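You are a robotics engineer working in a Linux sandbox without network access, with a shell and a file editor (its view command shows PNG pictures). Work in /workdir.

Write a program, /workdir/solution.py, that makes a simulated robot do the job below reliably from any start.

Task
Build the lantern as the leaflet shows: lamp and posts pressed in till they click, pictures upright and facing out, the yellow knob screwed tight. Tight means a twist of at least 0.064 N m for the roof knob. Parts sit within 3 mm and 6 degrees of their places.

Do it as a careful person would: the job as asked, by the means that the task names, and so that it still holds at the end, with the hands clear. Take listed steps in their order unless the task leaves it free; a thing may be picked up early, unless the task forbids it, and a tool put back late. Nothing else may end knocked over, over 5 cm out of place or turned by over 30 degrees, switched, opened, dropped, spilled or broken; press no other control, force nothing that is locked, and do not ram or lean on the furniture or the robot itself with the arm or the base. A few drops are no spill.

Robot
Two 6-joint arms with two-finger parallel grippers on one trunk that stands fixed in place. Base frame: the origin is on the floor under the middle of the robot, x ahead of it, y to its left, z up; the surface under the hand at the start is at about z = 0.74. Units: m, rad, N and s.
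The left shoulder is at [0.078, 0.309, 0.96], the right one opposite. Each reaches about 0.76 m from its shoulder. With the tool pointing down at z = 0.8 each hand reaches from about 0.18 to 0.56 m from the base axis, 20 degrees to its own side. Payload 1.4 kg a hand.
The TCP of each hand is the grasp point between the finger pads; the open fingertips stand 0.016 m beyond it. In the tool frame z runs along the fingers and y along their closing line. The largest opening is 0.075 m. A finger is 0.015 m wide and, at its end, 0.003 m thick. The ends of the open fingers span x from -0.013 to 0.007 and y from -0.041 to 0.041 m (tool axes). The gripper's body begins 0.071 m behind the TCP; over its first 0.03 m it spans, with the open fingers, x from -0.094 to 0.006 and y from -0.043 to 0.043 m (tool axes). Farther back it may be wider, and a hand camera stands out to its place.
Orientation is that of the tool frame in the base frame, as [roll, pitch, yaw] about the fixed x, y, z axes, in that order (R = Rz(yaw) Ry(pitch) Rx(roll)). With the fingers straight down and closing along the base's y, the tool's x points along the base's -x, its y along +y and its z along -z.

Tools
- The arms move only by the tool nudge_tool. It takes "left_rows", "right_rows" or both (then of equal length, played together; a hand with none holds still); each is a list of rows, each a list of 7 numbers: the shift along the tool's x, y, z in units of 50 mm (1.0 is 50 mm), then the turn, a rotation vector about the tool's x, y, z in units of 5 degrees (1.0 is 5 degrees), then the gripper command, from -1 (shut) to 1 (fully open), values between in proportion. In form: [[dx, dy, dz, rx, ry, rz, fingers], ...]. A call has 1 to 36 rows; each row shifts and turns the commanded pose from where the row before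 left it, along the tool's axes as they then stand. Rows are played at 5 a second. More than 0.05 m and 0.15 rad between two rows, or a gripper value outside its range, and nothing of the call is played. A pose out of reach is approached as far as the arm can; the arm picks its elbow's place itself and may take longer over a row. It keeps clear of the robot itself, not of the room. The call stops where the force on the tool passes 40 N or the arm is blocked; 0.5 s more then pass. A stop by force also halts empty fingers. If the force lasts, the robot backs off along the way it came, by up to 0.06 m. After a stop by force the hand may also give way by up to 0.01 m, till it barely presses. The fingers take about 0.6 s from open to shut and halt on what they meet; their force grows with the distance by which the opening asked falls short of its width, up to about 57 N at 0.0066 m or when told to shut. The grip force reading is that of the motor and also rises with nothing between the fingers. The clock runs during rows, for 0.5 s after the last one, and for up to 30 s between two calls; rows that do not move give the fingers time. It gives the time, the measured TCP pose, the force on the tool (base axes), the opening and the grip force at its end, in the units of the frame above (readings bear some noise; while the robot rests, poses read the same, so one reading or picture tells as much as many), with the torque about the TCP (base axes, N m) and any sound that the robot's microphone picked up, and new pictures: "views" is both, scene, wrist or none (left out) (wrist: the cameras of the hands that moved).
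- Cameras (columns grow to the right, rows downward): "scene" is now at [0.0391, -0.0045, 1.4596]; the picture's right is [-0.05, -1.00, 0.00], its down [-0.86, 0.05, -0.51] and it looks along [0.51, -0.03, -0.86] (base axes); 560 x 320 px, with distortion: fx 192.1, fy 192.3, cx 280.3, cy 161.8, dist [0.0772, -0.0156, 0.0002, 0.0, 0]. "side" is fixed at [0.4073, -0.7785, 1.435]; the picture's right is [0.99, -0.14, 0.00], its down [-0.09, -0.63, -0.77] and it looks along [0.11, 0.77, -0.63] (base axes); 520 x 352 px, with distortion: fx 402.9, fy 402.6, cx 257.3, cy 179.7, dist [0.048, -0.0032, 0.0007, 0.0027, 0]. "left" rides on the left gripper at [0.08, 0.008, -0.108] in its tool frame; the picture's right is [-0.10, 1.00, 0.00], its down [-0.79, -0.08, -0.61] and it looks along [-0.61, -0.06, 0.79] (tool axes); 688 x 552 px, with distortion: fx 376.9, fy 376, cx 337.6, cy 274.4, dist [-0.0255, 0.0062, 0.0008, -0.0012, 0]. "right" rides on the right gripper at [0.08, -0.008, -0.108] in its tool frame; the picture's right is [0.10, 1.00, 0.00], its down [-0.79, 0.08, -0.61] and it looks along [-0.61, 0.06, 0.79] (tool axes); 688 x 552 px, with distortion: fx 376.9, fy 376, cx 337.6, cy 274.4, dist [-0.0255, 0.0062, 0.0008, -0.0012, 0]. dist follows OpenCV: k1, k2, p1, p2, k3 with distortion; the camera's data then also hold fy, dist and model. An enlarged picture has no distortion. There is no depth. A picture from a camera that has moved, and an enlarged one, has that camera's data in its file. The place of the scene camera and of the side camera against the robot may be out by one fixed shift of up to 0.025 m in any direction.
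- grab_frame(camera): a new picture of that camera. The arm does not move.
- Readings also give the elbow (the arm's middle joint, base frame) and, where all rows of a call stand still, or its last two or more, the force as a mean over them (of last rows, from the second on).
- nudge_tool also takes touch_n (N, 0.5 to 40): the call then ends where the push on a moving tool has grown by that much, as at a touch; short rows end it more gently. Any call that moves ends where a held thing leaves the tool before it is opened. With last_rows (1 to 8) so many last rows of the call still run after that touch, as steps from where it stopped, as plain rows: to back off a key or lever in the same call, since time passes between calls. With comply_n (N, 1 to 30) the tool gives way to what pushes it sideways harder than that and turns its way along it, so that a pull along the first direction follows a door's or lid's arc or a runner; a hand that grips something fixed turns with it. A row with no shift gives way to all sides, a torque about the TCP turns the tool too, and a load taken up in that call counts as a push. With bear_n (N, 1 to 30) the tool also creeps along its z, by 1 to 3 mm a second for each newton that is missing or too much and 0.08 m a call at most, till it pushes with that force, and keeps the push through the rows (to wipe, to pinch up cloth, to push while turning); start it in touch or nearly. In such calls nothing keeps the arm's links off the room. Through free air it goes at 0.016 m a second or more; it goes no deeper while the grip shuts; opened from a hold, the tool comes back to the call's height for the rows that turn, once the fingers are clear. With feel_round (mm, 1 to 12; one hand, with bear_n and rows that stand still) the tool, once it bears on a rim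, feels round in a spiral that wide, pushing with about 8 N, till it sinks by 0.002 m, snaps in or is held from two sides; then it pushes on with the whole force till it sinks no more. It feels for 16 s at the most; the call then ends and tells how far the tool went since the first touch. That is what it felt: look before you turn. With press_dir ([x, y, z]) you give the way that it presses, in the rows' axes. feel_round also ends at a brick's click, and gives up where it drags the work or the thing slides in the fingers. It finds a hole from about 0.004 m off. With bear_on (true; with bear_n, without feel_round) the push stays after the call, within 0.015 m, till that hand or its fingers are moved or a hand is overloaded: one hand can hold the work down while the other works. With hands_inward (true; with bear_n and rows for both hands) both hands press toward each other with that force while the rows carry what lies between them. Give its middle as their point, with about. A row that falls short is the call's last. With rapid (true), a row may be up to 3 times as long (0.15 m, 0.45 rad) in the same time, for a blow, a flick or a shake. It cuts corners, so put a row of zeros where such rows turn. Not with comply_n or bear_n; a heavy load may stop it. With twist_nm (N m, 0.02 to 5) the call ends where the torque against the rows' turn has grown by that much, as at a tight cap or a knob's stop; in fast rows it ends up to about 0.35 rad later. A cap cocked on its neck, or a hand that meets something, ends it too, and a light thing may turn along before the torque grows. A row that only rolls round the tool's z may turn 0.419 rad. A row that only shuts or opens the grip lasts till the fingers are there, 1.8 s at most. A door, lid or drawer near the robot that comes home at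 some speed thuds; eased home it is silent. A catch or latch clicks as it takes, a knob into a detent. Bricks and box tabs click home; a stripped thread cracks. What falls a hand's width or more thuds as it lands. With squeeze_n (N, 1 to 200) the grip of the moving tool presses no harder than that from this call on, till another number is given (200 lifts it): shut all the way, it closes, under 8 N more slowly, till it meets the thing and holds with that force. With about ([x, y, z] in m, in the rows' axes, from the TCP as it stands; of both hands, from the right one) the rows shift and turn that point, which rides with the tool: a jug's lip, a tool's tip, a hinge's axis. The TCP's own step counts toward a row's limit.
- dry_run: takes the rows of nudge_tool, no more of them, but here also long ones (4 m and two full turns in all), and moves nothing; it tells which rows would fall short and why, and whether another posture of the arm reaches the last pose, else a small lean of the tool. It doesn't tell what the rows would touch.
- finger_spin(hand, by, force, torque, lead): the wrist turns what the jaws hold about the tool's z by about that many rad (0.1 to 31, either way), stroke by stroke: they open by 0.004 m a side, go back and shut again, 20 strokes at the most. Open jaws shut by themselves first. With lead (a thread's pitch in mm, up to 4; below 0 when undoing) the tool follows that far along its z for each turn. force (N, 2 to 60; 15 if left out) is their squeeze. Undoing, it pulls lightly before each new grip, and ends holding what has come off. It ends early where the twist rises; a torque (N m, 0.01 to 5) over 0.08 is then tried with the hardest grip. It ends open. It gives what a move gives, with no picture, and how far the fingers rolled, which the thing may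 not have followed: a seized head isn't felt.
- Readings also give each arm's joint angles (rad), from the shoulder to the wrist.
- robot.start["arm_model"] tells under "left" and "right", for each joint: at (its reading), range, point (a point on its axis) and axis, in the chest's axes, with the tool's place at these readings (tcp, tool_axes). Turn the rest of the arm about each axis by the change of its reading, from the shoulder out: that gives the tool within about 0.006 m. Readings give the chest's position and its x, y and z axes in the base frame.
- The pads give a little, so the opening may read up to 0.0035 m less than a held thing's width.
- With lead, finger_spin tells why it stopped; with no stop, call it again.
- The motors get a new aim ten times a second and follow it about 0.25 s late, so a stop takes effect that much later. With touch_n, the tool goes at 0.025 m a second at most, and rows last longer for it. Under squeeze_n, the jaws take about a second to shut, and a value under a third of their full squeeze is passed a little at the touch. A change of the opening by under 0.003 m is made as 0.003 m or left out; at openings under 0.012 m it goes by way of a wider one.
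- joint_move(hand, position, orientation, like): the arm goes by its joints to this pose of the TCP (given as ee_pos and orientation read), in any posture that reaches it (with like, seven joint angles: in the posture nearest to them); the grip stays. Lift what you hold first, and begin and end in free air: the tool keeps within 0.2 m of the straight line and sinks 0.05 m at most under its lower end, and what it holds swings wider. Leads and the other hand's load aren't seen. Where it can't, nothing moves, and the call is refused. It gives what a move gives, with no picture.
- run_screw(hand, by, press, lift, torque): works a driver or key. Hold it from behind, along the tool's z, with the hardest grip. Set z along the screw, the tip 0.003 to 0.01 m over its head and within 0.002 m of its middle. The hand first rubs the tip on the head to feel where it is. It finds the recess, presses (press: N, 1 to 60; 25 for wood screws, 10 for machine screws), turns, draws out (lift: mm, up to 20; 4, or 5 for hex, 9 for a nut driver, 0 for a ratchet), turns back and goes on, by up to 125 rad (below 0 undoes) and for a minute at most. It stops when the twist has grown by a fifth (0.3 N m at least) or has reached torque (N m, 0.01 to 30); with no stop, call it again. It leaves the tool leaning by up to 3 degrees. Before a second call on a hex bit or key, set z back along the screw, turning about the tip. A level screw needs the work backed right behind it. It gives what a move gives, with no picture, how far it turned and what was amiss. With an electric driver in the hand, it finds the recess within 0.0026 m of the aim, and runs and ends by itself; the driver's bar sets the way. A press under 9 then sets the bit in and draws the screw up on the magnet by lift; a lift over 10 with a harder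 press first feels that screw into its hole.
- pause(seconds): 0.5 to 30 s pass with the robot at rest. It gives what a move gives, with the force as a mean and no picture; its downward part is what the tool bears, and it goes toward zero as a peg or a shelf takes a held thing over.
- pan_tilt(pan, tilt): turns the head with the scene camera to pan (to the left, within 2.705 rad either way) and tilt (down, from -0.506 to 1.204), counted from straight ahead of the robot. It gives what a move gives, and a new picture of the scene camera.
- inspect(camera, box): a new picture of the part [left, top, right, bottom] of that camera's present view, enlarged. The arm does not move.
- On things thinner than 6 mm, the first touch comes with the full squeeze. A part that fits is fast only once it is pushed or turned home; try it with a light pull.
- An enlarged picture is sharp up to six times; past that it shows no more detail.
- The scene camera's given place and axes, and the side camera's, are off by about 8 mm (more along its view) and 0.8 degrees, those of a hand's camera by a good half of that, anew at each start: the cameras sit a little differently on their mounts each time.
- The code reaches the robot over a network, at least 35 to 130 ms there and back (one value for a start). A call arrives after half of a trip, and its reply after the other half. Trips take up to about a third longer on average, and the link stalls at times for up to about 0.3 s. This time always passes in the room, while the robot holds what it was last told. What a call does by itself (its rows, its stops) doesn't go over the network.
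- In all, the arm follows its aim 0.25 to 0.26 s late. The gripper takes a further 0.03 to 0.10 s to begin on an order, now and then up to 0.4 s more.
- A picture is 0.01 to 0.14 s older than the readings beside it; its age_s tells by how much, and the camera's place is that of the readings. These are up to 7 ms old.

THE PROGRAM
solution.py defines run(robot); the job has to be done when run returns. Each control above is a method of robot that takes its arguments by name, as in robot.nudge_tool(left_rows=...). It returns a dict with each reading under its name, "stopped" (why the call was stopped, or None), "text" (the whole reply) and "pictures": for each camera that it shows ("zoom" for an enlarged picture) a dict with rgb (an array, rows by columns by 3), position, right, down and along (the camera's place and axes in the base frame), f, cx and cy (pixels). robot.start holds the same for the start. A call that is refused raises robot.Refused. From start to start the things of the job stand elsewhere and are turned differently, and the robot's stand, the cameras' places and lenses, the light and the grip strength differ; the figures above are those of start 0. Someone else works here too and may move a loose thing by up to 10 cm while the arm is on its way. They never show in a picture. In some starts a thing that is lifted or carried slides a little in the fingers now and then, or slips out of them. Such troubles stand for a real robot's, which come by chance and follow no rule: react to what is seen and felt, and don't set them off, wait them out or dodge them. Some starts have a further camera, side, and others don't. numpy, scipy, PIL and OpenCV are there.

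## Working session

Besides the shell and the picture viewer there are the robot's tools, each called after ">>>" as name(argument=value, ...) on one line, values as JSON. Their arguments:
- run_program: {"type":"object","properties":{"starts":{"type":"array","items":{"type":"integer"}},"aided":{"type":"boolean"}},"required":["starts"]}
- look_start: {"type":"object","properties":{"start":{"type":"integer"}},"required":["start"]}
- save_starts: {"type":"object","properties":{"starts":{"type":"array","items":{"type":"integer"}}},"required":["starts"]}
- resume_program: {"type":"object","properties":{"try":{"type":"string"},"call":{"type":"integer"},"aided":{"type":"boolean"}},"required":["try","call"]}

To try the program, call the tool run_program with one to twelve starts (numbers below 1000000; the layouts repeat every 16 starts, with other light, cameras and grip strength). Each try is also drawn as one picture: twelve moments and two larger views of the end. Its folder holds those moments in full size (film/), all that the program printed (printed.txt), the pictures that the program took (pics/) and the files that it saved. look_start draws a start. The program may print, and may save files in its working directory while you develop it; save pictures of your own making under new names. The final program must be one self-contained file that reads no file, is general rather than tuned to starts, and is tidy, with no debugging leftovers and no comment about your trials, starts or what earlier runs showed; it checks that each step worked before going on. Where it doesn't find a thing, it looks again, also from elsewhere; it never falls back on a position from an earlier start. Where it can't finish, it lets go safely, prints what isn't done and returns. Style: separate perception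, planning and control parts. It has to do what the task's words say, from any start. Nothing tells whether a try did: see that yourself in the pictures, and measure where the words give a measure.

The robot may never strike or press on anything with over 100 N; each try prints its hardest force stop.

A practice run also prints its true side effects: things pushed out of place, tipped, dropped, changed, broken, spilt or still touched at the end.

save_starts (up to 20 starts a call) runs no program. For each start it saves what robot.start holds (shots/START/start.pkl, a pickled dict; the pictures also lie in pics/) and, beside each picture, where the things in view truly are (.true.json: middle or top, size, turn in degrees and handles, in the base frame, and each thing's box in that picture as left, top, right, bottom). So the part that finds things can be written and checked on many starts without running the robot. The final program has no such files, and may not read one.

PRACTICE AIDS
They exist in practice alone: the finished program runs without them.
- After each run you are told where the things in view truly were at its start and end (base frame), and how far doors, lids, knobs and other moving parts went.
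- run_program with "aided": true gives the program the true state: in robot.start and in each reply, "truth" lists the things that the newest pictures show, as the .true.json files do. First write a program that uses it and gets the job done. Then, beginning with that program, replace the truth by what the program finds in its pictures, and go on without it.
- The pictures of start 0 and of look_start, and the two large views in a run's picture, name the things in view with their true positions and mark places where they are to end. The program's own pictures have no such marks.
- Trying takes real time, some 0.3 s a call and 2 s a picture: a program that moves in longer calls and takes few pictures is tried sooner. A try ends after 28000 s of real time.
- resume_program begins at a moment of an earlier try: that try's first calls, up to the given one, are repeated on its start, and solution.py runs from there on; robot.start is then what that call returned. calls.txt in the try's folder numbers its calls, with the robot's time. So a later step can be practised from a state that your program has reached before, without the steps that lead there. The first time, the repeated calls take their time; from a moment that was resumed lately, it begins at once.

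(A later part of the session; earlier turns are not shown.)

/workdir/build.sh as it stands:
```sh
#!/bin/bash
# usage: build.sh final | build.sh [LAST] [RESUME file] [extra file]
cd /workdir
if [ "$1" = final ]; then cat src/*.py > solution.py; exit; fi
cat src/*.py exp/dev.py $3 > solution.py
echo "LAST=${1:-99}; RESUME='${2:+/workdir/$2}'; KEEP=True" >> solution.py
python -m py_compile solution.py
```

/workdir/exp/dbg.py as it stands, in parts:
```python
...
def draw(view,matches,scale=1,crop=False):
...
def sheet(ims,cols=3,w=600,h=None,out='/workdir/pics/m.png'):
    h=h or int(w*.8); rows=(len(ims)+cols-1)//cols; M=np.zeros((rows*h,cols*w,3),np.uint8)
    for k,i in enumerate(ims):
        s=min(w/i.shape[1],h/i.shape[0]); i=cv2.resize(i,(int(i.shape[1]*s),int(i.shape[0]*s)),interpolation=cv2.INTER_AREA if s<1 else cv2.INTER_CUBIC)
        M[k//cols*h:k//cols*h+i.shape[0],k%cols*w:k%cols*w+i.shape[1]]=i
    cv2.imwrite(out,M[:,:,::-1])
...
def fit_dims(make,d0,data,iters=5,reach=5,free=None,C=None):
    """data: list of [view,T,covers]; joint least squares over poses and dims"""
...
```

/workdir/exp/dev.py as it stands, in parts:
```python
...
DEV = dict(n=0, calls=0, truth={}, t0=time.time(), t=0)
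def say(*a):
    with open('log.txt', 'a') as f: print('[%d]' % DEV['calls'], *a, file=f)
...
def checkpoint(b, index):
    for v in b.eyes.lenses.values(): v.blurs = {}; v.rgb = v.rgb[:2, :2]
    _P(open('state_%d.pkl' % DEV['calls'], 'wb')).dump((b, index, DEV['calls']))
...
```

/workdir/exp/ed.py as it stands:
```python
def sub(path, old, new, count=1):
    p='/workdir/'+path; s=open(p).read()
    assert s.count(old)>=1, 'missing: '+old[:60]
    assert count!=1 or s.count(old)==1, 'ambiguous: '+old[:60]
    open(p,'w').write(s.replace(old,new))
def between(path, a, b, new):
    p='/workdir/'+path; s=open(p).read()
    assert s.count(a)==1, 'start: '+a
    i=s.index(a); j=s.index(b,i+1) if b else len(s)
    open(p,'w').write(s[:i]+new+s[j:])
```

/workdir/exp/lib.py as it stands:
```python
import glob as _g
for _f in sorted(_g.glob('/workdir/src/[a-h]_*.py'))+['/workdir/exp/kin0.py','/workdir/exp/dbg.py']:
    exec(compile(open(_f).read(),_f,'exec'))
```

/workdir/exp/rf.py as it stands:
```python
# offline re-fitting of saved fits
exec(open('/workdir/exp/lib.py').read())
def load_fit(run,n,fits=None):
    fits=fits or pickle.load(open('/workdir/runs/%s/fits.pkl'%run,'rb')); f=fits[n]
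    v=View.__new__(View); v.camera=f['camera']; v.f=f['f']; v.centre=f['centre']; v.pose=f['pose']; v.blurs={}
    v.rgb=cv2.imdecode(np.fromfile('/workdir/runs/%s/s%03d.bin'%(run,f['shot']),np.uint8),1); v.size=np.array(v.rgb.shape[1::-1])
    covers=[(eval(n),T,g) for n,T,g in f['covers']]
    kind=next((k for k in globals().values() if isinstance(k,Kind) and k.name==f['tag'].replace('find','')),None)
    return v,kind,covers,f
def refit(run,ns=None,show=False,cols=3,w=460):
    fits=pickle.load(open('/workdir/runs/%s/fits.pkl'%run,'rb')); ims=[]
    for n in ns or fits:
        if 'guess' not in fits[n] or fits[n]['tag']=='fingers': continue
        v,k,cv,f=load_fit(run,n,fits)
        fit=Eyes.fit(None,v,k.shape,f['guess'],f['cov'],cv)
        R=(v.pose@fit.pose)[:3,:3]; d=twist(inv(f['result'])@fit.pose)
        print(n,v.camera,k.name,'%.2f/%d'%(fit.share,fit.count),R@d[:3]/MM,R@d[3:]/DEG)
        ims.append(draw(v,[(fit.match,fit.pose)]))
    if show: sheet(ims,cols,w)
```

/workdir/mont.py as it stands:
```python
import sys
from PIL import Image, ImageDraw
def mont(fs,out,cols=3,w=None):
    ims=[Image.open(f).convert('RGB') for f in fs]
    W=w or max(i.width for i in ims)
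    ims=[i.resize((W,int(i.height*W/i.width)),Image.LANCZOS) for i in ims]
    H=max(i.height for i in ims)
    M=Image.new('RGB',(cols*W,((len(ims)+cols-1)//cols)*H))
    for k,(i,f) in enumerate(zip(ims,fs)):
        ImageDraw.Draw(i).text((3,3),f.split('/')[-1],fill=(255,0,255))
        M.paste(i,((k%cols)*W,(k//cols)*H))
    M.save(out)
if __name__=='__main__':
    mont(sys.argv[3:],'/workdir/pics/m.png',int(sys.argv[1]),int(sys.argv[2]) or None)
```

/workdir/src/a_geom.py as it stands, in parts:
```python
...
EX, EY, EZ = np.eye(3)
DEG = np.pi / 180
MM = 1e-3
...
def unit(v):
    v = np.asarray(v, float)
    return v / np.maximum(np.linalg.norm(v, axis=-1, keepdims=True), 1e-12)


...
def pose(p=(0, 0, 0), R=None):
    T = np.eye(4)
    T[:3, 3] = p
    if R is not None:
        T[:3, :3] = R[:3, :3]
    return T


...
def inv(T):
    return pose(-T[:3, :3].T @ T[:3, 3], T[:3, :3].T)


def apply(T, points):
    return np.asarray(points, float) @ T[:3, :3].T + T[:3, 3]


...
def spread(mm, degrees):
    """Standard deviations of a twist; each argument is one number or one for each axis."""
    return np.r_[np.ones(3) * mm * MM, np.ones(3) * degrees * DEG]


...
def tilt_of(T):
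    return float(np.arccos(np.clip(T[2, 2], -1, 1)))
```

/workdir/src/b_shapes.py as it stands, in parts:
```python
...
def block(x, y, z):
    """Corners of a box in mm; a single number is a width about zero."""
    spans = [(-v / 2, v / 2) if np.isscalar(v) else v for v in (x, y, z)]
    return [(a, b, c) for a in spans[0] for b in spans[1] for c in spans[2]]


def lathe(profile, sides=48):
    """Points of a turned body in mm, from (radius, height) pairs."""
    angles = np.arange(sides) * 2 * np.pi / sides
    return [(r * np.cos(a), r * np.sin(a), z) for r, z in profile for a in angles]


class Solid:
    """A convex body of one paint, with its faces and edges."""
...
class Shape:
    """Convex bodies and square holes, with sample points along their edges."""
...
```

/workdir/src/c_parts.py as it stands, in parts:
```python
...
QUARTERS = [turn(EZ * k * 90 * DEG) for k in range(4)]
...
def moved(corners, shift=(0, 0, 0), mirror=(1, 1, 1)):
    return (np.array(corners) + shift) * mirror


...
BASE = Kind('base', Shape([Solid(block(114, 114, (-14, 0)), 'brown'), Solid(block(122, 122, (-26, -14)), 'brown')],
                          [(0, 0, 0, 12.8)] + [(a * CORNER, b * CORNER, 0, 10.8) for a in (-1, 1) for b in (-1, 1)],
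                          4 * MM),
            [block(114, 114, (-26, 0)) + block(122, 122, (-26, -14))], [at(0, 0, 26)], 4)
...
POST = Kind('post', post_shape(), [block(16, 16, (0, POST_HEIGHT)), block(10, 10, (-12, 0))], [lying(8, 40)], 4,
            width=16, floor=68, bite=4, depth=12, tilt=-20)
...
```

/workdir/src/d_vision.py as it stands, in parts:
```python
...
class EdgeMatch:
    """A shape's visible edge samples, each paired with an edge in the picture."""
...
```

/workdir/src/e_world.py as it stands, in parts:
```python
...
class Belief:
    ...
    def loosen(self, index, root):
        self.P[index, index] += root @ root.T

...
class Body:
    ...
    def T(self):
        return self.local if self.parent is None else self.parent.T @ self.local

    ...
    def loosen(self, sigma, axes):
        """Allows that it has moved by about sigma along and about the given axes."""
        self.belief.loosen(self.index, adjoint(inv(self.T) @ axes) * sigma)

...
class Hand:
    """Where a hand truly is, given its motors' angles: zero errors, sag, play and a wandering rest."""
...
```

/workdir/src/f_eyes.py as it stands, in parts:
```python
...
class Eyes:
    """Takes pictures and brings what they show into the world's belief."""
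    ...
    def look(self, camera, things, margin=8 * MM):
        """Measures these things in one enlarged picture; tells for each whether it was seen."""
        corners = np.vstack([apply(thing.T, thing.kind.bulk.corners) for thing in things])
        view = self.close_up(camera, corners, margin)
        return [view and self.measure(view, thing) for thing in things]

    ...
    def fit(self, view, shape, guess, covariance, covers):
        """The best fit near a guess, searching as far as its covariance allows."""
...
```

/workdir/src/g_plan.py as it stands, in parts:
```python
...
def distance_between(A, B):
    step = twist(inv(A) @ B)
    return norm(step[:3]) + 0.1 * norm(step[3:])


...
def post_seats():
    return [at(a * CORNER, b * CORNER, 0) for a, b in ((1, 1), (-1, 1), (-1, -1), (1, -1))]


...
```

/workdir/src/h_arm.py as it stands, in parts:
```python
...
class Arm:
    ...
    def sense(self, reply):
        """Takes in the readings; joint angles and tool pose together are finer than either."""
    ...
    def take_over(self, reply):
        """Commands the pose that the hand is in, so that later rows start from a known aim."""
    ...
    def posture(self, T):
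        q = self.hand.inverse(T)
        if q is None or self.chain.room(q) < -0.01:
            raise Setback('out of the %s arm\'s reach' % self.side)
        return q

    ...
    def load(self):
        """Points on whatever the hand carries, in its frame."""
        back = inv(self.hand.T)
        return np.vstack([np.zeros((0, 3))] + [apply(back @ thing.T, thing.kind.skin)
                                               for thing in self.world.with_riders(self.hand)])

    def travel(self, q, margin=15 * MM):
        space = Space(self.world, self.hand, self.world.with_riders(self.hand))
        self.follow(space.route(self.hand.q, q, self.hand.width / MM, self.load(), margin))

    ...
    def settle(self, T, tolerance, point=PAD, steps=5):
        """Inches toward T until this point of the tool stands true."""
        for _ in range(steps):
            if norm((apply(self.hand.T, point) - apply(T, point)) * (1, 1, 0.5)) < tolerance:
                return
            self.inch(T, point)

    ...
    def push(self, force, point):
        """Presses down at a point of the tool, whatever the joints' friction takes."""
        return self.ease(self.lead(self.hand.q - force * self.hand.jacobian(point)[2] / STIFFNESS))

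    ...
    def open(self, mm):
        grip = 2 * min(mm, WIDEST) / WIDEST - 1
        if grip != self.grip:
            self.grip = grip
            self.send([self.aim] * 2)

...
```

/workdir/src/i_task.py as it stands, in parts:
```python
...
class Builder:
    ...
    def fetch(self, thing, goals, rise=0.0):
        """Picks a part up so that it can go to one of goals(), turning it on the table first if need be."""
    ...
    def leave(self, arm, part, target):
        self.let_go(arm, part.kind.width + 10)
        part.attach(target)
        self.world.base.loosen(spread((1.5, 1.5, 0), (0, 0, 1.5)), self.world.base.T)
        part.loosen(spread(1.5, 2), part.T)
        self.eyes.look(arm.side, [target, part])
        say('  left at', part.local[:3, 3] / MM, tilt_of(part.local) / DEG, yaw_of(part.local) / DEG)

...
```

>>> resume_program(try="017_start0", call=33)

```text
start 0: the program ran to its end; ended at 187 s after 59 calls; force stops 0; side effects: none; picture: runs/018_start0/film.png
truly, at the start (base frame, m): lantern base middle [0.39, -0.094, 0.753], turned 53.0 degrees; picture panel middle [0.5, -0.28, 0.789], turned -90.0 degrees; picture panel middle [0.56, -0.28, 0.789], turned -90.0 degrees; picture panel middle [0.5, -0.39, 0.789], turned -90.0 degrees; picture panel middle [0.56, -0.39, 0.789], turned -90.0 degrees; lantern roof middle [0.356, -0.31, 0.772], turned -94.0 degrees; corner post middle [0.53, 0.195, 0.798], turned -90.0 degrees; corner post middle [0.53, 0.145, 0.798], turned -90.0 degrees; corner post middle [0.53, 0.095, 0.798], turned -90.0 degrees; corner post middle [0.53, 0.045, 0.798], turned -90.0 degrees; candle lamp middle [0.374, 0.146, 0.758], turned -130.0 degrees; roof knob middle [0.608, 0.269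, 0.752], turned 148.0 degrees
truly, at the end (base frame, m): lantern base middle [0.39, -0.094, 0.753], turned 53.0 degrees; picture panel middle [0.5, -0.28, 0.789], turned -90.0 degrees; picture panel middle [0.56, -0.28, 0.789], turned -90.0 degrees; picture panel middle [0.5, -0.39, 0.789], turned -90.0 degrees; picture panel middle [0.56, -0.39, 0.789], turned -90.0 degrees; lantern roof middle [0.356, -0.31, 0.772], turned -94.0 degrees; corner post middle [0.53, 0.195, 0.798], turned -90.0 degrees; corner post middle [0.53, 0.145, 0.798], turned -90.0 degrees; corner post middle [0.53, 0.095, 0.798], turned -90.0 degrees; corner post middle [0.53, 0.045, 0.798], turned -90.0 degrees; candle lamp middle [0.374, 0.146, 0.758], turned -130.0 degrees; roof knob middle [0.608, 0.269, 0.752], turned 148.0 degrees; leaflet middle [0.73, -0.107, 0.873], turned -74.0 degrees
END real 114s cpu 1s
```

```bash
cd /workdir && cat runs/018_start0/log.txt | cut -c1-170
```

```text
[33] ALL DONE
[35] J4  +4 dq [ 0.3 -1.   0.5 -0.  -0.   0.1] lag [ 3  9 -5 -1  1 -2] byF [  4   7   7  23 -10   2]
[36] J4  +4 dq [-0.8  0.1 -0.1 -0.1 -1.5 -0.9] lag [ 3  8 -5  3  3 -1] byF [  2   2  -1 -14  -5  -1]
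[37] J4  +4 dq [ 1.8 -0.1  0.2  0.3  2.8  1.1] lag [ 2  9 -5  7  0 -3] byF [  2   1  -3 -21  -1   2]
[38] J4  +4 dq [-1.5  0.1  0.2  0.1 -2.9 -3.4] lag [ 3  9 -5 11  3  1] byF [ 0  0 -1 -3  2 -1]
[39] J4  +4 dq [ 1.6  0.  -0.  -0.   1.8  0.3] lag [ 2  9 -5 15  1  1] byF [  4   7   6  19 -12   4]
[40] J4  +4 dq [-0.2 -0.5 -0.4  5.7  0.2 -0. ] lag [ 2  9 -5 13  1  1] byF [ 1  5  3  7 -1  2]
[41] J4  +4 dq [-0.5  0.2  0.4 10.4 -1.8 -0.1] lag [ 2  9 -5  7  3  1] byF [  1   1  -4 -29  -2   5]
[42] J4  +4 dq [ 0.2  0.  -0.  -0.  -0.   0.1] lag [ 2  9 -5 11  3  1] byF [  2   1  -3 -25  -5   4]
[43] J4  +4 dq [-0.1 -0.2  0.1  0.1  0.  -0. ] lag [ 2  9 -5 14  3  1] byF [ 2  1  3 19 -3  4]
[44] J4  +4 dq [ 0.5  0.2 -0.4  3.6  1.7  0.2] lag [ 2  9 -5 15  1  0] byF [ 2 -1  1 10 -2  2]
[45] J4  -4 dq [ 0.2 -0.  -0.   0.8 -0.1 -0.2] lag [ 1  9 -5 10  1  1] byF [  1  -3 -10 -55  -1   5]
[46] J4  -4 dq [-1.6  0.1 -0.  -0.1 -2.2 -0.1] lag [ 3  9 -5  6  3  1] byF [ -1  -3 -10 -54   5   1]
[47] J4  -4 dq [ 2.9  0.  -0.1 -0.   3.2  0.4] lag [ 0  9 -5  2  0  0] byF [  3  -4 -11 -60  -9   6]
[48] J4  -4 dq [-0.1 -0.1  0.2 -0.7 -0.8 -0. ] lag [ 0  9 -5 -1  1  0] byF [ 3  8 10 40 -8  5]
[49] J4  -4 dq [-1.  -0.   0.   0.  -0.4 -0.2] lag [ 1  9 -5 -5  1  1] byF [  2   1  -3 -24  -1   6]
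[50] J4  -4 dq [-0.2  2.9 -2.8  0.6  0.1  0.2] lag [  1   6  -2 -10   1   0] byF [  1  -5 -13 -74  -3   1]
[51] J4  -4 dq [ -0.   -0.5   0.7 -13.9   0.2   0.2] lag [ 2  6 -3  0  1  0] byF [ 2  5  5 18 -5 -1]
[52] J4  -4 dq [ 0.4  0.8 -0.5 -0.  -0.1  0.1] lag [ 1  6 -2 -4  1  0] byF [  2   0  -7 -50  -7   2]
[53] J4  -4 dq [ 0.1 -0.1  0.1  0.1 -0.   0. ] lag [ 1  6 -2 -8  1  0] byF [   1   -8  -18 -104   -4    0]
[54] J4  -4 dq [ -0.8  -1.3   0.5 -11.9  -0.2  -0.3] lag [ 2  7 -3  0  1  0] byF [ 1  7 11 51  0 -4]
[55] J4  -4 dq [ 0.3  0.9 -0.6 -0.1 -0.1  0.1] lag [ 2  6 -2 -4  1  0] byF [  2   3  -3 -33  -4   3]
[56] J4  -4 dq [-0.4 -0.   0.   0.   0.1 -0.1] lag [ 2  6 -2 -8  1  0] byF [  0   0  -7 -51   0   1]
[57] J3  +2 dq [ 0.3  0.1  0.1  0.  -0.1  0.1] lag [ 2  6  0 -8  1  0] byF [  1  -4 -12 -75   1  -3]
[58] J3  +2 dq [ 0.2 -0.1 -0.1  0.  -0.   0.1] lag [ 1  6  2 -8  1  0] byF [ 3  6  5 10 -7  7]
[59] J3  +2 dq [-0.5  0.2 -0.2 -0.2  0.1 -0.2] lag [ 2  6  4 -8  1  0] byF [-1 12 12 40  6 -2]
[60] J3  +2 dq [ 0.4 -0.7  1.3 -1.3 -0.1  0.1] lag [ 1  7  5 -6  1  0] byF [ 3  8 11 45 -8  3]
[61] J3  +2 dq [ 1.2  0.1  8.8 -3.2  0.3  1.5] lag [ 0  7 -2 -3  1 -1] byF [ 3  2  0 -9 -7  4]
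[62] J3  +2 dq [-1.  -0.3  2.6 -2.2 -0.5 -1.6] lag [ 1  7 -3 -1  1  0] byF [ 1  7 12 59  0  1]
[63] J3  +2 dq [ 0.1 -0.1  3.5 -2.4  0.1  0.3] lag [ 1  7 -4  1  1  0] byF [ 1  8 12 53 -1  0]
[64] J3  +2 dq [ 0.3  0.2  3.7 -0.8  0.2  0.1] lag [ 1  7 -6  2  1  0] byF [ 2  7 12 58  0 -2]
[65] J3  +2 dq [0.9 0.3 2.1 0.1 0.6 0.1] lag [ 0  6 -6  2  1  0] byF [  2   1  -2 -17  -2   6]
[66] J3  +2 dq [ 0.1  1.   3.1 -1.7 -0.2 -0.4] lag [ 0  5 -7  4  1  0] byF [  4   7  12  59 -15   6]
[67] J3  +2 dq [-1.1 -1.6  1.5 -0.4 -0.2  0.3] lag [ 1  7 -7  4  1  0] byF [ 2  5  8 41 -4  4]
[68] J3  +2 dq [-0.3  0.4  2.2 -0.1  0.1 -0.1] lag [ 1  7 -7  4  1  0] byF [ 2  3  6 28 -7  5]
[69] J3  -2 dq [ 1.   0.  -0.  -0.   0.4  0.2] lag [ 0  7 -9  4  1  0] byF [ 3  3  2  5 -9  6]
[70] J3  -2 dq [-0.9  1.1 -0.6  0.2 -0.4 -0.1] lag [  1   5 -10   4   1   0] byF [  1  -4 -11 -62  -2   5]
[71] J3  -2 dq [-0.6 -0.1  0.1 -0.2  0.1 -0.2] lag [  2   6 -12   4   1   0] byF [ -1  -5 -14 -81   8  -2]
[72] J3  -2 dq [ 0.1 -0.1 -0.3 -0.1 -0.   0. ] lag [  2   6 -14   4   1   0] byF [   0   -8  -21 -114    0   -2]
[73] J3  -2 dq [ 0.2 -0.6 -4.7  0.4 -0.2  0. ] lag [  2   6 -11   4   1   0] byF [  0  -4 -12 -65   2  -1]
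[74] J3  -2 dq [ 0.1  0.1 -1.8  0.1  0.   0. ] lag [  2   6 -12   4   1   0] byF [  1  -7 -15 -80  -3   1]
[75] J3  -2 dq [ 0.1  0.4 -2.6  1.5 -0.   0. ] lag [  1   6 -11   2   1   0] byF [ -3  -7 -18 -98  12  -2]
[76] J3  -2 dq [ 1.2  0.3 -4.2  0.4  0.4  0.2] lag [ 0  6 -9  2  1  0] byF [  1  -3 -11 -67   2   1]
[77] J3  -2 dq [-0.1 -0.2 -0.3 -0.2  0.4  1.4] lag [  0   6 -10   2   0  -1] byF [   4  -11  -24 -126   -9    2]
[78] J3  -2 dq [-0.8 -0.1  0.  -0.1 -0.7 -1.6] lag [  1   6 -12   2   1   0] byF [  2  -5 -16 -88  -8   2]
[79] J3  -2 dq [-0.5 -0.3 -8.6  0.8  0.1 -0.1] lag [ 2  6 -6  2  1  0] byF [  0   2  -3 -24  -1   1]
[80] J3  -2 dq [-0.4 -0.9  0.5  0.1  0.1 -0.1] lag [ 2  7 -8  1  1  0] byF [  2  -3 -10 -63 -12   4]
[81] J3  -2 dq [ 0.4  0.2 -1.7  0.1 -0.3  0.1] lag [ 2  7 -9  1  1  0] byF [  1  -1  -5 -28  -2  -3]
[82] J3  -2 dq [ 0.8  0.8 -1.9 -0.4 -0.2  0. ] lag [ 1  6 -9  2  1  0] byF [  -1   -9  -24 -132    0    5]
[83] J1  +2 dq [ 0.  -0.9  0.5  0.1  0.1  1.4] lag [ 3  7 -9  2  1 -1] byF [  1  -7 -16 -87   0   0]
[84] J1  +2 dq [ 1.1  0.3 -1.9  0.1  0.3  0.2] lag [ 4  7 -7  2  1 -1] byF [  4  -4 -12 -70  -8   8]
[85] J1  +2 dq [ 0.5 -0.2 -0.  -0.2 -0.6 -3.4] lag [ 5  7 -7  2  2  2] byF [  4   0   2  13 -14   8]
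[86] J1  +2 dq [ 1.5  0.1 -0.4 -0.2 -0.1  1.4] lag [ 6  7 -7  2  2  1] byF [  3  -1  -6 -39 -10   0]
[87] J1  +2 dq [ 2.5 -0.1 -0.1 -0.   1.1  0. ] lag [ 5  7 -7  2  0  1] byF [   4   -7  -20 -115  -10    9]
[88] J1  +2 dq [ 2.9  0.1  0.1  0.  -0.5  0. ] lag [ 4  7 -7  2  1  1] byF [  6  -6 -13 -70 -17  10]
[89] J1  +2 dq [ 2.   1.2 -1.8  0.5 -0.6 -1.8] lag [ 4  6 -5  2  2  3] byF [  2  -4 -13 -78  -2   0]
[90] J1  +2 dq [ 2.3 -1.1  0.4  0.1  0.6  0.2] lag [ 4  7 -6  2  1  2] byF [  3  -2  -7 -41 -11   1]
[91] J1  +2 dq [-0.   0.8 -0.5 -0.  -0.   0. ] lag [ 6  6 -5  2  1  2] byF [  4  -4 -11 -61 -17   5]
[92] J1  +2 dq [ 6.8 -0.7  0.6 -0.   0.3  1.9] lag [ 1  7 -6  2  1  1] byF [  4   1   0  -4 -12   9]
```

```bash
cd /workdir && cat > exp/x1.py <<'EOF'
VERBOSE=False
def extra(b):
    w=b.world; base=w.base
    for k,off in enumerate(((2.5,0),(-2.5,0),(0,2.5),(0,-2.5))):
        part=w.posts[k]; seats=[post_seats()[(2,3,0,1)[k]]@q for q in QUARTERS]
        arm,goal=b.fetch(part,lambda:[base.T@s for s in seats],.012); h=arm.hand
        seat=min(seats,key=lambda s:distance_between(base.T@s,goal))
        tool=lambda z:pose(np.array([*off,z])*MM)@base.T@seat@inv(part.local)
        where=lambda:(apply(part.T,POST.feet.mean(0))-apply(base.T@seat,POST.feet.mean(0)))/MM
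        arm.travel(arm.posture(tool(26))); b.eyes.look(arm.side,[base,part])
        foot=apply(part.local,POST.feet.mean(0))
        if k==0: checkpoint(b,2)
        arm.settle(tool(16),.7*MM,foot); b.eyes.look(arm.side,[base,part]); say('HOVER',where())
        t=DEV['t']
        r=b.robot.nudge_tool(**{arm.side+'_rows':[[0,0,0,0,0,0,-1]]*3},bear_n=(12,25,12,25)[k],feel_round=6,press_dir=(h.T[:3,:3].T@-EZ).tolist())
        arm.sense(r); say('AFTER',where(),r[arm.side+'_contact_force'],DEV['t']-t)
        base.loosen(spread((3,3,0),(0,0,3)),base.T); part.loosen(spread(.5,2),h.T)
        w.belief.loosen(slice(h.index.stop-6,h.index.stop),np.diag(6*Hand.WANDER))
        b.eyes.look(arm.side,[base,part]); say('SEEN',where(),tilt_of(part.T)/DEG)
        arm.take_over(r)
        if where()[2]<10:
            for f in (10,20,30):
                if 'click' in r['text']: break
                r=arm.push(f,foot)
        b.leave(arm,part,base)
EOF
./build.sh 2 runs/017_start0/state_33.pkl exp/x1.py
```

```text
(no output)
```

>>> resume_program(try="017_start0", call=33)

```text
start 0: the program ran to its end; ended at 330 s after 131 calls; force stops 0; side effects: none; picture: runs/019_start0/film.png
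truly, at the start (base frame, m): lantern base middle [0.39, -0.094, 0.753], turned 53.0 degrees; picture panel middle [0.5, -0.28, 0.789], turned -90.0 degrees; picture panel middle [0.56, -0.28, 0.789], turned -90.0 degrees; picture panel middle [0.5, -0.39, 0.789], turned -90.0 degrees; picture panel middle [0.56, -0.39, 0.789], turned -90.0 degrees; lantern roof middle [0.356, -0.31, 0.772], turned -94.0 degrees; corner post middle [0.53, 0.195, 0.798], turned -90.0 degrees; corner post middle [0.53, 0.145, 0.798], turned -90.0 degrees; corner post middle [0.53, 0.095, 0.798], turned -90.0 degrees; corner post middle [0.53, 0.045, 0.798], turned -90.0 degrees; candle lamp middle [0.374, 0.146, 0.758], turned -130.0 degrees; roof knob middle [0.608, 0.269, 0.752], turned 148.0 degrees
truly, at the end (base frame, m): lantern base middle [0.391, -0.095, 0.753], turned 53.0 degrees; picture panel middle [0.5, -0.28, 0.789], turned -90.0 degrees; picture panel middle [0.56, -0.28, 0.789], turned -90.0 degrees; picture panel middle [0.5, -0.39, 0.789], turned -90.0 degrees; picture panel middle [0.56, -0.39, 0.789], turned -90.0 degrees; lantern roof middle [0.356, -0.31, 0.772], turned -94.0 degrees; corner post middle [0.388, -0.042, 0.818], turned -126.0 degrees; corner post middle [0.45, -0.087, 0.806], turned -127.0 degrees; corner post middle [0.349, -0.114, 0.774], turned -120.0 degrees; corner post middle [0.279, -0.053, 0.748], turned -91.0 degrees; candle lamp middle [0.374, 0.146, 0.758], turned -130.0 degrees; roof knob middle [0.608, 0.269, 0.752], turned 148.0 degrees; leaflet middle [0.73, -0.107, 0.873], turned -74.0 degrees
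END real 317s cpu 7s
```

```bash
cd /workdir && grep -v "  v0.* ok " runs/019_start0/log.txt | cut -c1-420
```

```text
[33] ALL DONE
[33]   PLAN post from [531.6  44.6 798.2] left w16 c=0.7 tilt -30 yaw 1 -> [ 331.4 -105.1  765.8]  0.1s
[39]     settle 3 [ 0.2  0.6 -0.1]
[45]     settle 5 [-0.4  0.4 -0.1]
[51]     settle 5 [-1.3  0.3 -0.5]
[62]     settle 5 [-0.6 -1.5  1.4]
[63] HOVER [ 0.8 -1.6 17.2]
[64]     >> nudge_tool None ['the left tool went since the first touch: [-0.0025, -0.0023, -0.0007]'] ["left joints allow a turn about the tool's z of", 'the left tool went since the first touch']
[64] AFTER [  5.8 -18.7  13.6] [1.1, -0.4, 11.3] 18.89999999999999
[65] SEEN [  9.6 -16.2  14.7] 5.085154796136583
[70]     v011 left post NOT SEEN 0.00/0 [] [0. 0. 0.] [0. 0. 0.]
[70]   left at [-24.  -45.4  16.2] 5.477402394142867 -0.07271746319458629
[70]   PLAN post from [529.9  92.3 798.4] left w16 c=0.9 tilt -30 yaw 0 -> [ 401.6 -154.5  765.4]  0.0s
[76]     settle 3 [ 1.  -0.2  0.4]
[79]     settle 2 [ 0.1 -0.   1.4]
[81]     settle 1 [ 0.5 -0.3  0.4]
[92]     settle 5 [-1.2  0.3 -0.5]
[93] HOVER [-3.3  0.7 15.5]
[94]     >> nudge_tool None ['the left tool went since the first touch: [0.001, -0.0038, -0.0003]'] ["left joints allow a turn about the tool's z of", 'the left tool went since the first touch']
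[94] AFTER [  1.7 -10.5  12.8] [1.9, -2.8, 13.7] 18.80000000000001
[95] SEEN [  2.2 -10.1  14.7] 4.431559469462229
[100]     v021 left post NOT SEEN 0.00/0 [] [ 0. -0.  0.] [0. 0. 0.]
[100]   left at [ 50.9 -46.5  17.7] 4.7344197092039515 -1.4515582406782992
[100]   PLAN post from [528.9 142.4 798.4] left w16 c=0.7 tilt -30 yaw 0 -> [450.9 -88.8 765.2]  0.0s
[108]     settle 5 [ 0.5  0.1 -1.3]
[110]     settle 1 [0.5 0.3 0.7]
[111]     settle 0 [ 0.6 -0.3  0.3]
[122]     settle 5 [-1.6  1.4 -0.8]
[123] HOVER [-1.4  3.6 15.5]
[124]     >> nudge_tool None ['the left tool went since the first touch: [-0.0019, -0.0016, -0.0002]'] ["left joints allow a turn about the tool's z of", 'the left tool went since the first touch']
[124] AFTER [-3.6 -2.7  3. ] [4.7, -1.0, 11.3] 19.200000000000017
[125] SEEN [-1.2  1.1  3.6] 1.203855159415704
[128]     >> nudge_tool None ['heard: snap'] ["left joints allow a turn about the tool's z of", 'heard']
[133]   left at [40.5 42.9  3.7] 0.23095715149921248 -0.25490924419577493
[133]   PLAN post from [528.5 193.6 798.5] left w16 c=0.4 tilt -20 yaw 0 -> [383.3 -35.6 765.4]  0.1s
[140]     settle 4 [ 0.5 -0.1 -1.9]
[143]     settle 2 [ 0.1  0.2 -1.2]
[149]     settle 5 [ 1.5 -1.1  1.2]
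[156]     settle 1 [-0.1  0.2 -0.4]
[157] HOVER [ 0.2 -2.3 15.8]
[158]     >> nudge_tool None ['the left tool went since the first touch: [-0.0021, -0.0023, 0.0]'] ["left joints allow a turn about the tool's z of", 'the left tool went since the first touch']
[158] AFTER [ 2.7 -7.4 14.9] [4.1, -1.2, 12.1] 17.69999999999999
[159] SEEN [ 2.7 -5.9 16.5] 2.456100738529126
[164]   left at [-37.9  39.8  17.3] 1.1742057750739026 0.7863535990548778
```

```bash
cd /workdir && sed -n '/^\[11[0-9]/,$p' runs/019_start0/log.txt | grep " v0" | cut -c1-120; python mont.py 3 460 runs/019_start0/v0{27,28,29,30,31,32}*
```

```text
[111]     v023 left post ok 0.99/301 [1] [-0.1  0.7  0.5] [ 0.1 -0.2 -0.2]
[115]     v024 left post ok 0.98/266 [1] [-0.2  0.   0.2] [ 0.1 -0.3 -0.4]
[117]     v025 left base ok 0.79/68 [0] [-1.3 -1.3  0.3] [0.  0.1 0.3]
[117]     v026 left post ok 0.96/266 [0] [ 0.  -0.   0.1] [-0.1 -0.1 -0.1]
[123]     v027 left base ok 0.86/80 [1] [-0.1  0.1 -0.5] [-0.1  0.2  0. ]
[123]     v028 left post ok 0.96/264 [2] [-0.3  0.2  0.1] [ 0.1  0.2 -0.1]
[125]     v029 left base ok 0.70/64 [1] [-3.2 -2.7 -0.5] [-0.3  0.4 -0.4]
[125]     v030 left post ok 0.98/255 [0] [-0.8  0.6  0.1] [ 0.3  0.5 -0. ]
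[133]     v031 left base ok 0.90/56 [4] [ 3.2  2.3 -0.2] [-0.   0.2  0.2]
[133]     v032 left post ok 0.99/308 [1] [-1.3 -1.1 -0. ] [-0.5 -0.   0.2]
[136]     v033 left post ok 0.99/248 [11] [1.4 4.4 0.1] [ 0.1  0.3 -0. ]
[144]     v034 left post ok 0.98/303 [1] [ 0.7 -0.2  0.6] [ 0.1 -0.2 -0.2]
[153]     v035 left post ok 0.93/254 [2] [ 0.8  0.9 -0.3] [ 1.   0.3 -2. ]
[155]     v036 left base ok 0.76/203 [6] [ 1.9 -0.7 -0.7] [-0.5  0.   0.1]
[155]     v037 left post ok 0.93/261 [2] [ 0.  -0.3 -0.3] [ 0.1  0.3 -0. ]
[157]     v038 left base ok 0.76/198 [3] [-0.2 -0.3 -0.7] [-0.3 -0.   0. ]
[157]     v039 left post ok 0.92/256 [1] [ 0.  -0.2 -0.3] [0.  0.2 0. ]
[159]     v040 left base ok 0.74/198 [1] [-0.8 -1.6 -1.3] [-0.6  0.1 -0.2]
[159]     v041 left post ok 0.95/263 [0] [-0.4 -0.2 -0.4] [0.1 0.6 0.1]
[164]     v042 left base ok 0.76/163 [5] [1.  2.1 1. ] [0.2 0.1 0.1]
[164]     v043 left post ok 0.87/290 [3] [-1.2 -1.5 -0.3] [0.5 1.9 0.6]
```

View /workdir/pics/m.png

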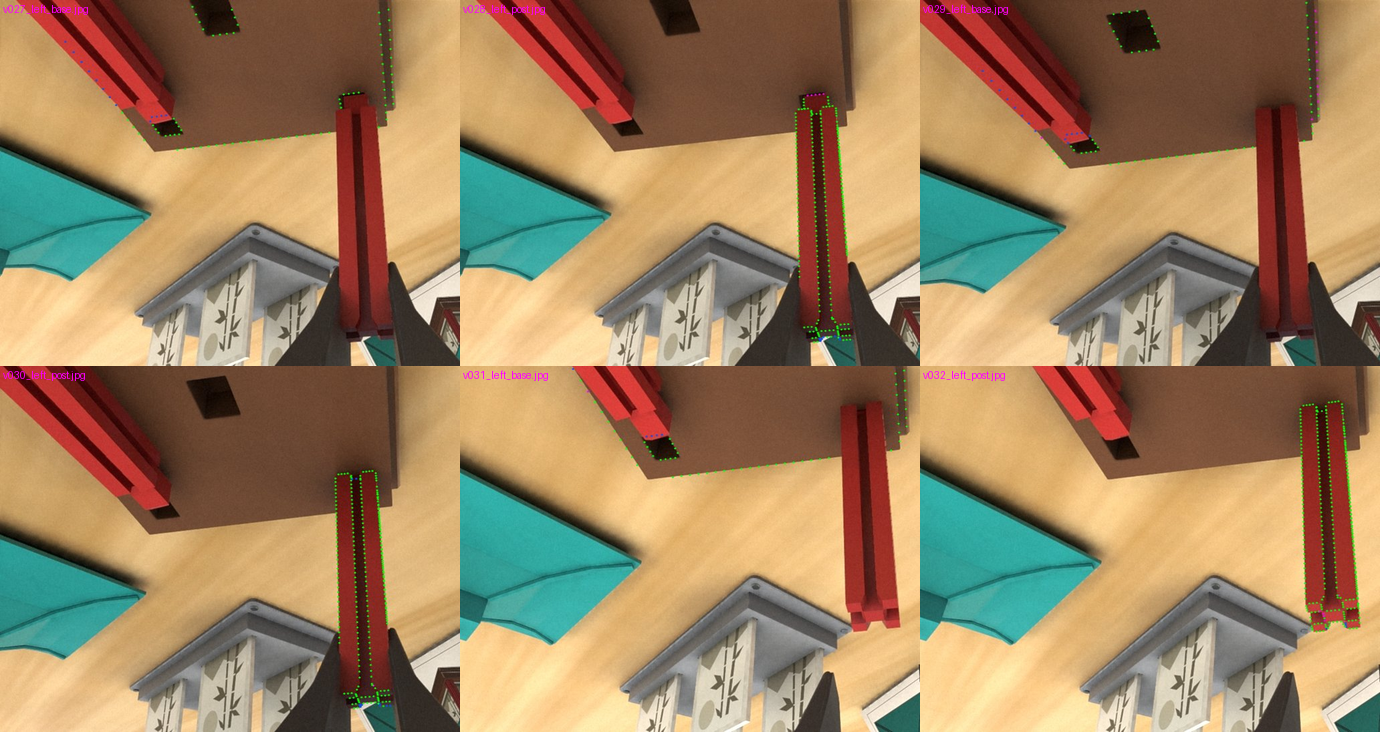

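```bash
cd /workdir && python - <<'EOF'
import json,glob
seen={}
for f in sorted(glob.glob('shots/*/pics/*scene.true.json')):
    d=json.load(open(f))
    for t in (d['things'] if isinstance(d,dict) else d):
        seen.setdefault(t['name'],[]).append((tuple(t['size']),t.get('yaw')))
for k,v in seen.items(): print(k,sorted(set(a for a,b in v))[:8])
EOF
cat > /tmp/a.py <<'EOF'
exec(open('/workdir/exp/rf.py').read())
data=[]
for run,ns in (('012_start0',[12,14,19,22,23,30,34,38]),('017_start0',[30,34,36,40,44,48]),('019_start0',[4,6,14,16,36,38,42])):
    for n in ns:
        v,k,cv,f=load_fit(run,n)
        if k is BASE: data.append([v,Eyes.fit(None,v,k.shape,f['guess'],f['cov'],cv).pose,cv])
def make(w1,w2,h1,h2,c,d0,d1):
    return Shape([Solid(block(w1,w1,(-h1,0)),'brown'),Solid(block(w2,w2,(-h2,-h1)),'brown')],[(0,0,0,d0)]+[(a*c,b*c,0,d1) for a in (-1,1) for b in (-1,1)],2*MM)
d0=dict(w1=114,w2=122,h1=14,h2=26,c=42.7,d0=12.8,d1=10.8)
print(len(data)); d=fit_dims(make,d0,data,6,4,['w1','h1','h2','c','d0','d1'])
sh=make(**d); sheet([draw(v,[(EdgeMatch(v,sh,T,2,cv),T)],2,True) for v,T,cv in [data[i] for i in (9,12,-2,-1)]],2,700)
EOF
python /tmp/a.py
```

```text
lantern base [(0.122, 0.122, 0.026)]
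picture panel [(0.075, 0.003, 0.09)]
lantern roof [(0.132, 0.132, 0.065)]
corner post [(0.016, 0.016, 0.104)]
candle lamp [(0.036, 0.038, 0.051)]
roof knob [(0.025, 0.026, 0.034)]
leaflet [(0.42, 0.193, 0.265)]
cap block [(0.056, 0.056, 0.03)]
19
{'w1': '114.68+-0.03', 'h1': '14.26+-0.02', 'h2': '26.15+-0.05', 'c': '43.14+-0.01', 'd0': '13.00+-0.02', 'd1': '10.97+-0.01'}
```

View /workdir/pics/m.png

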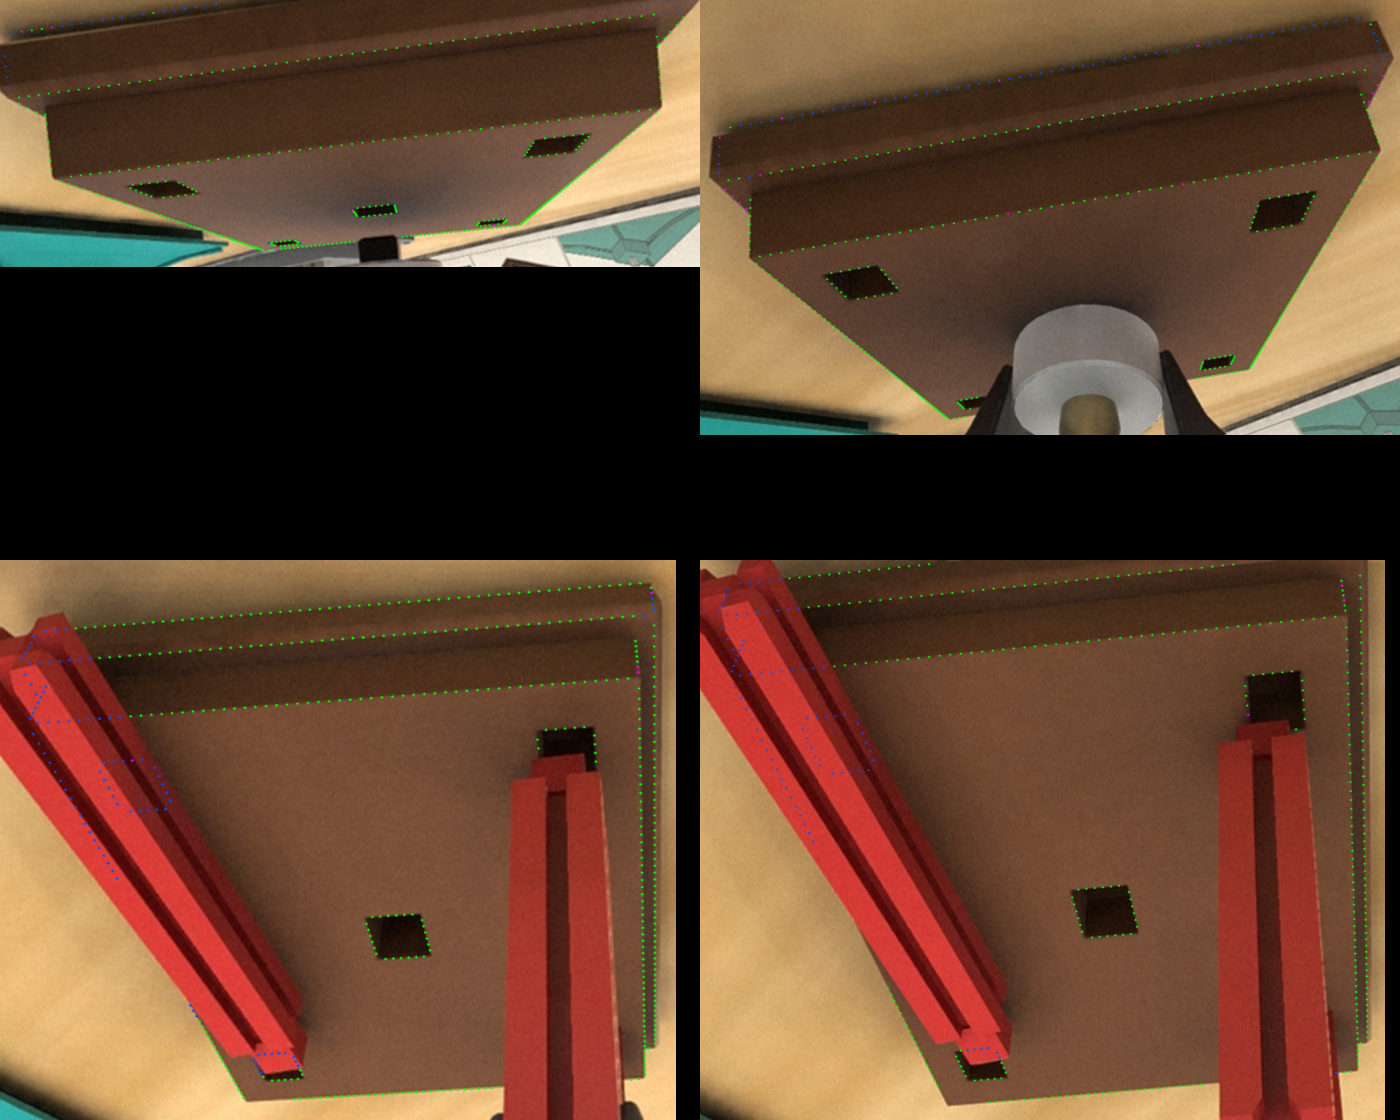

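```bash
cd /workdir && python - <<'EOF'
exec(open('/workdir/exp/ed.py').read())
sub('src/b_shapes.py','def lathe(','''def rounded(corners, radius):
    """Points of a box with rounded edges."""
    signs = np.sign(corners - np.mean(corners, axis=0))
    return np.vstack([corners + signs * radius * (unit(way) - 1) for way in product((0, 1), repeat=3) if any(way)])


def lathe(''')
EOF
cat > /tmp/a.py <<'EOF'
exec(open('/workdir/exp/rf.py').read())
def collect(K,runs,least=.7):
    data=[]
    for run in runs:
        fits=pickle.load(open('/workdir/runs/%s/fits.pkl'%run,'rb'))
        for n,f in fits.items():
            if f['tag']==K.name and f['camera']!='scene':
                v,k,cv,f=load_fit(run,n,fits); fit=Eyes.fit(None,v,k.shape,f['guess'],f['cov'],cv)
                if fit.share>least: data.append([v,fit.pose,cv])
    return data
if __name__=='__main__':
  data=collect(BASE,('012_start0','017_start0','019_start0'))
  for d in data: d[1][:3,3]*=42/42.9
  def make(w1,w2,h1,h2,c,d0,d1,r):
    return Shape([Solid(block(w1,w1,(-h1,0)),'brown'),Solid(rounded(block(w2,w2,(-h2,-h1)),r),'brown')],[(0,0,0,d0)]+[(a*c,b*c,0,d1) for a in (-1,1) for b in (-1,1)],2*MM)
  d0=dict(w1=111.7,w2=121,h1=14,h2=26,c=42,d0=12.7,d1=10.7,r=2)
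  print(len(data)); d=fit_dims(make,d0,data,7,5,['w1','w2','h1','h2','r','d0','d1'])
  sh=make(**d); ims=[draw(v,[(EdgeMatch(v,sh,T,2,cv),T)],2,True) for v,T,cv in [data[i] for i in (6,18)]]
  data=collect(POST,('012_start0','019_start0'),.85)
  def make(w,g,gt,lead,core,ct,top,peg,ch,pe):
    ribs = [moved(block((g, w), (g, w), (0, top - lead)) + block((gt, w), (gt, w), (0, top)), mirror=(a, b, 1)) for a in (-1, 1) for b in (-1, 1)]
    c = block(core, core, (0, top - lead)) + block(ct, ct, (0, top))
    p = block(peg, peg, (top-104+ch, 0)) + block(pe, pe, (top-104, 0))
    return Shape([Solid(corners, 'red') for corners in ribs + [c, p]])
  print(len(data)); d=fit_dims(make,dict(w=8,g=1.85,gt=3.35,lead=3,core=9.4,ct=6.5,top=92,peg=10,ch=1.3,pe=7.4),data,7,6)
  sh=make(**d); ims+=[draw(v,[(EdgeMatch(v,sh,T,2,cv),T)],3,True)[-300:] for v,T,cv in [data[i] for i in (1,-1)]]
  sheet(ims,2,600)
EOF
cp /tmp/a.py exp/dims.py; time python /tmp/a.py
```

```text
39
{'w1': '111.62+-0.01', 'w2': '121.81+-0.04', 'h1': '13.76+-0.03', 'h2': '24.20+-0.03', 'r': '2.24+-0.06', 'd0': '12.67+-0.01', 'd1': '10.67+-0.01'}
36
{'w': '7.99+-0.01', 'g': '1.84+-0.00', 'gt': '3.36+-0.01', 'lead': '3.04+-0.05', 'core': '8.37+-0.14', 'ct': '6.07+-0.02', 'top': '92.13+-0.12', 'peg': '9.93+-0.03', 'ch': '1.27+-0.14', 'pe': '7.40+-0.71'}
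real	0m16.510s
user	0m15.784s
sys	0m0.626s
```

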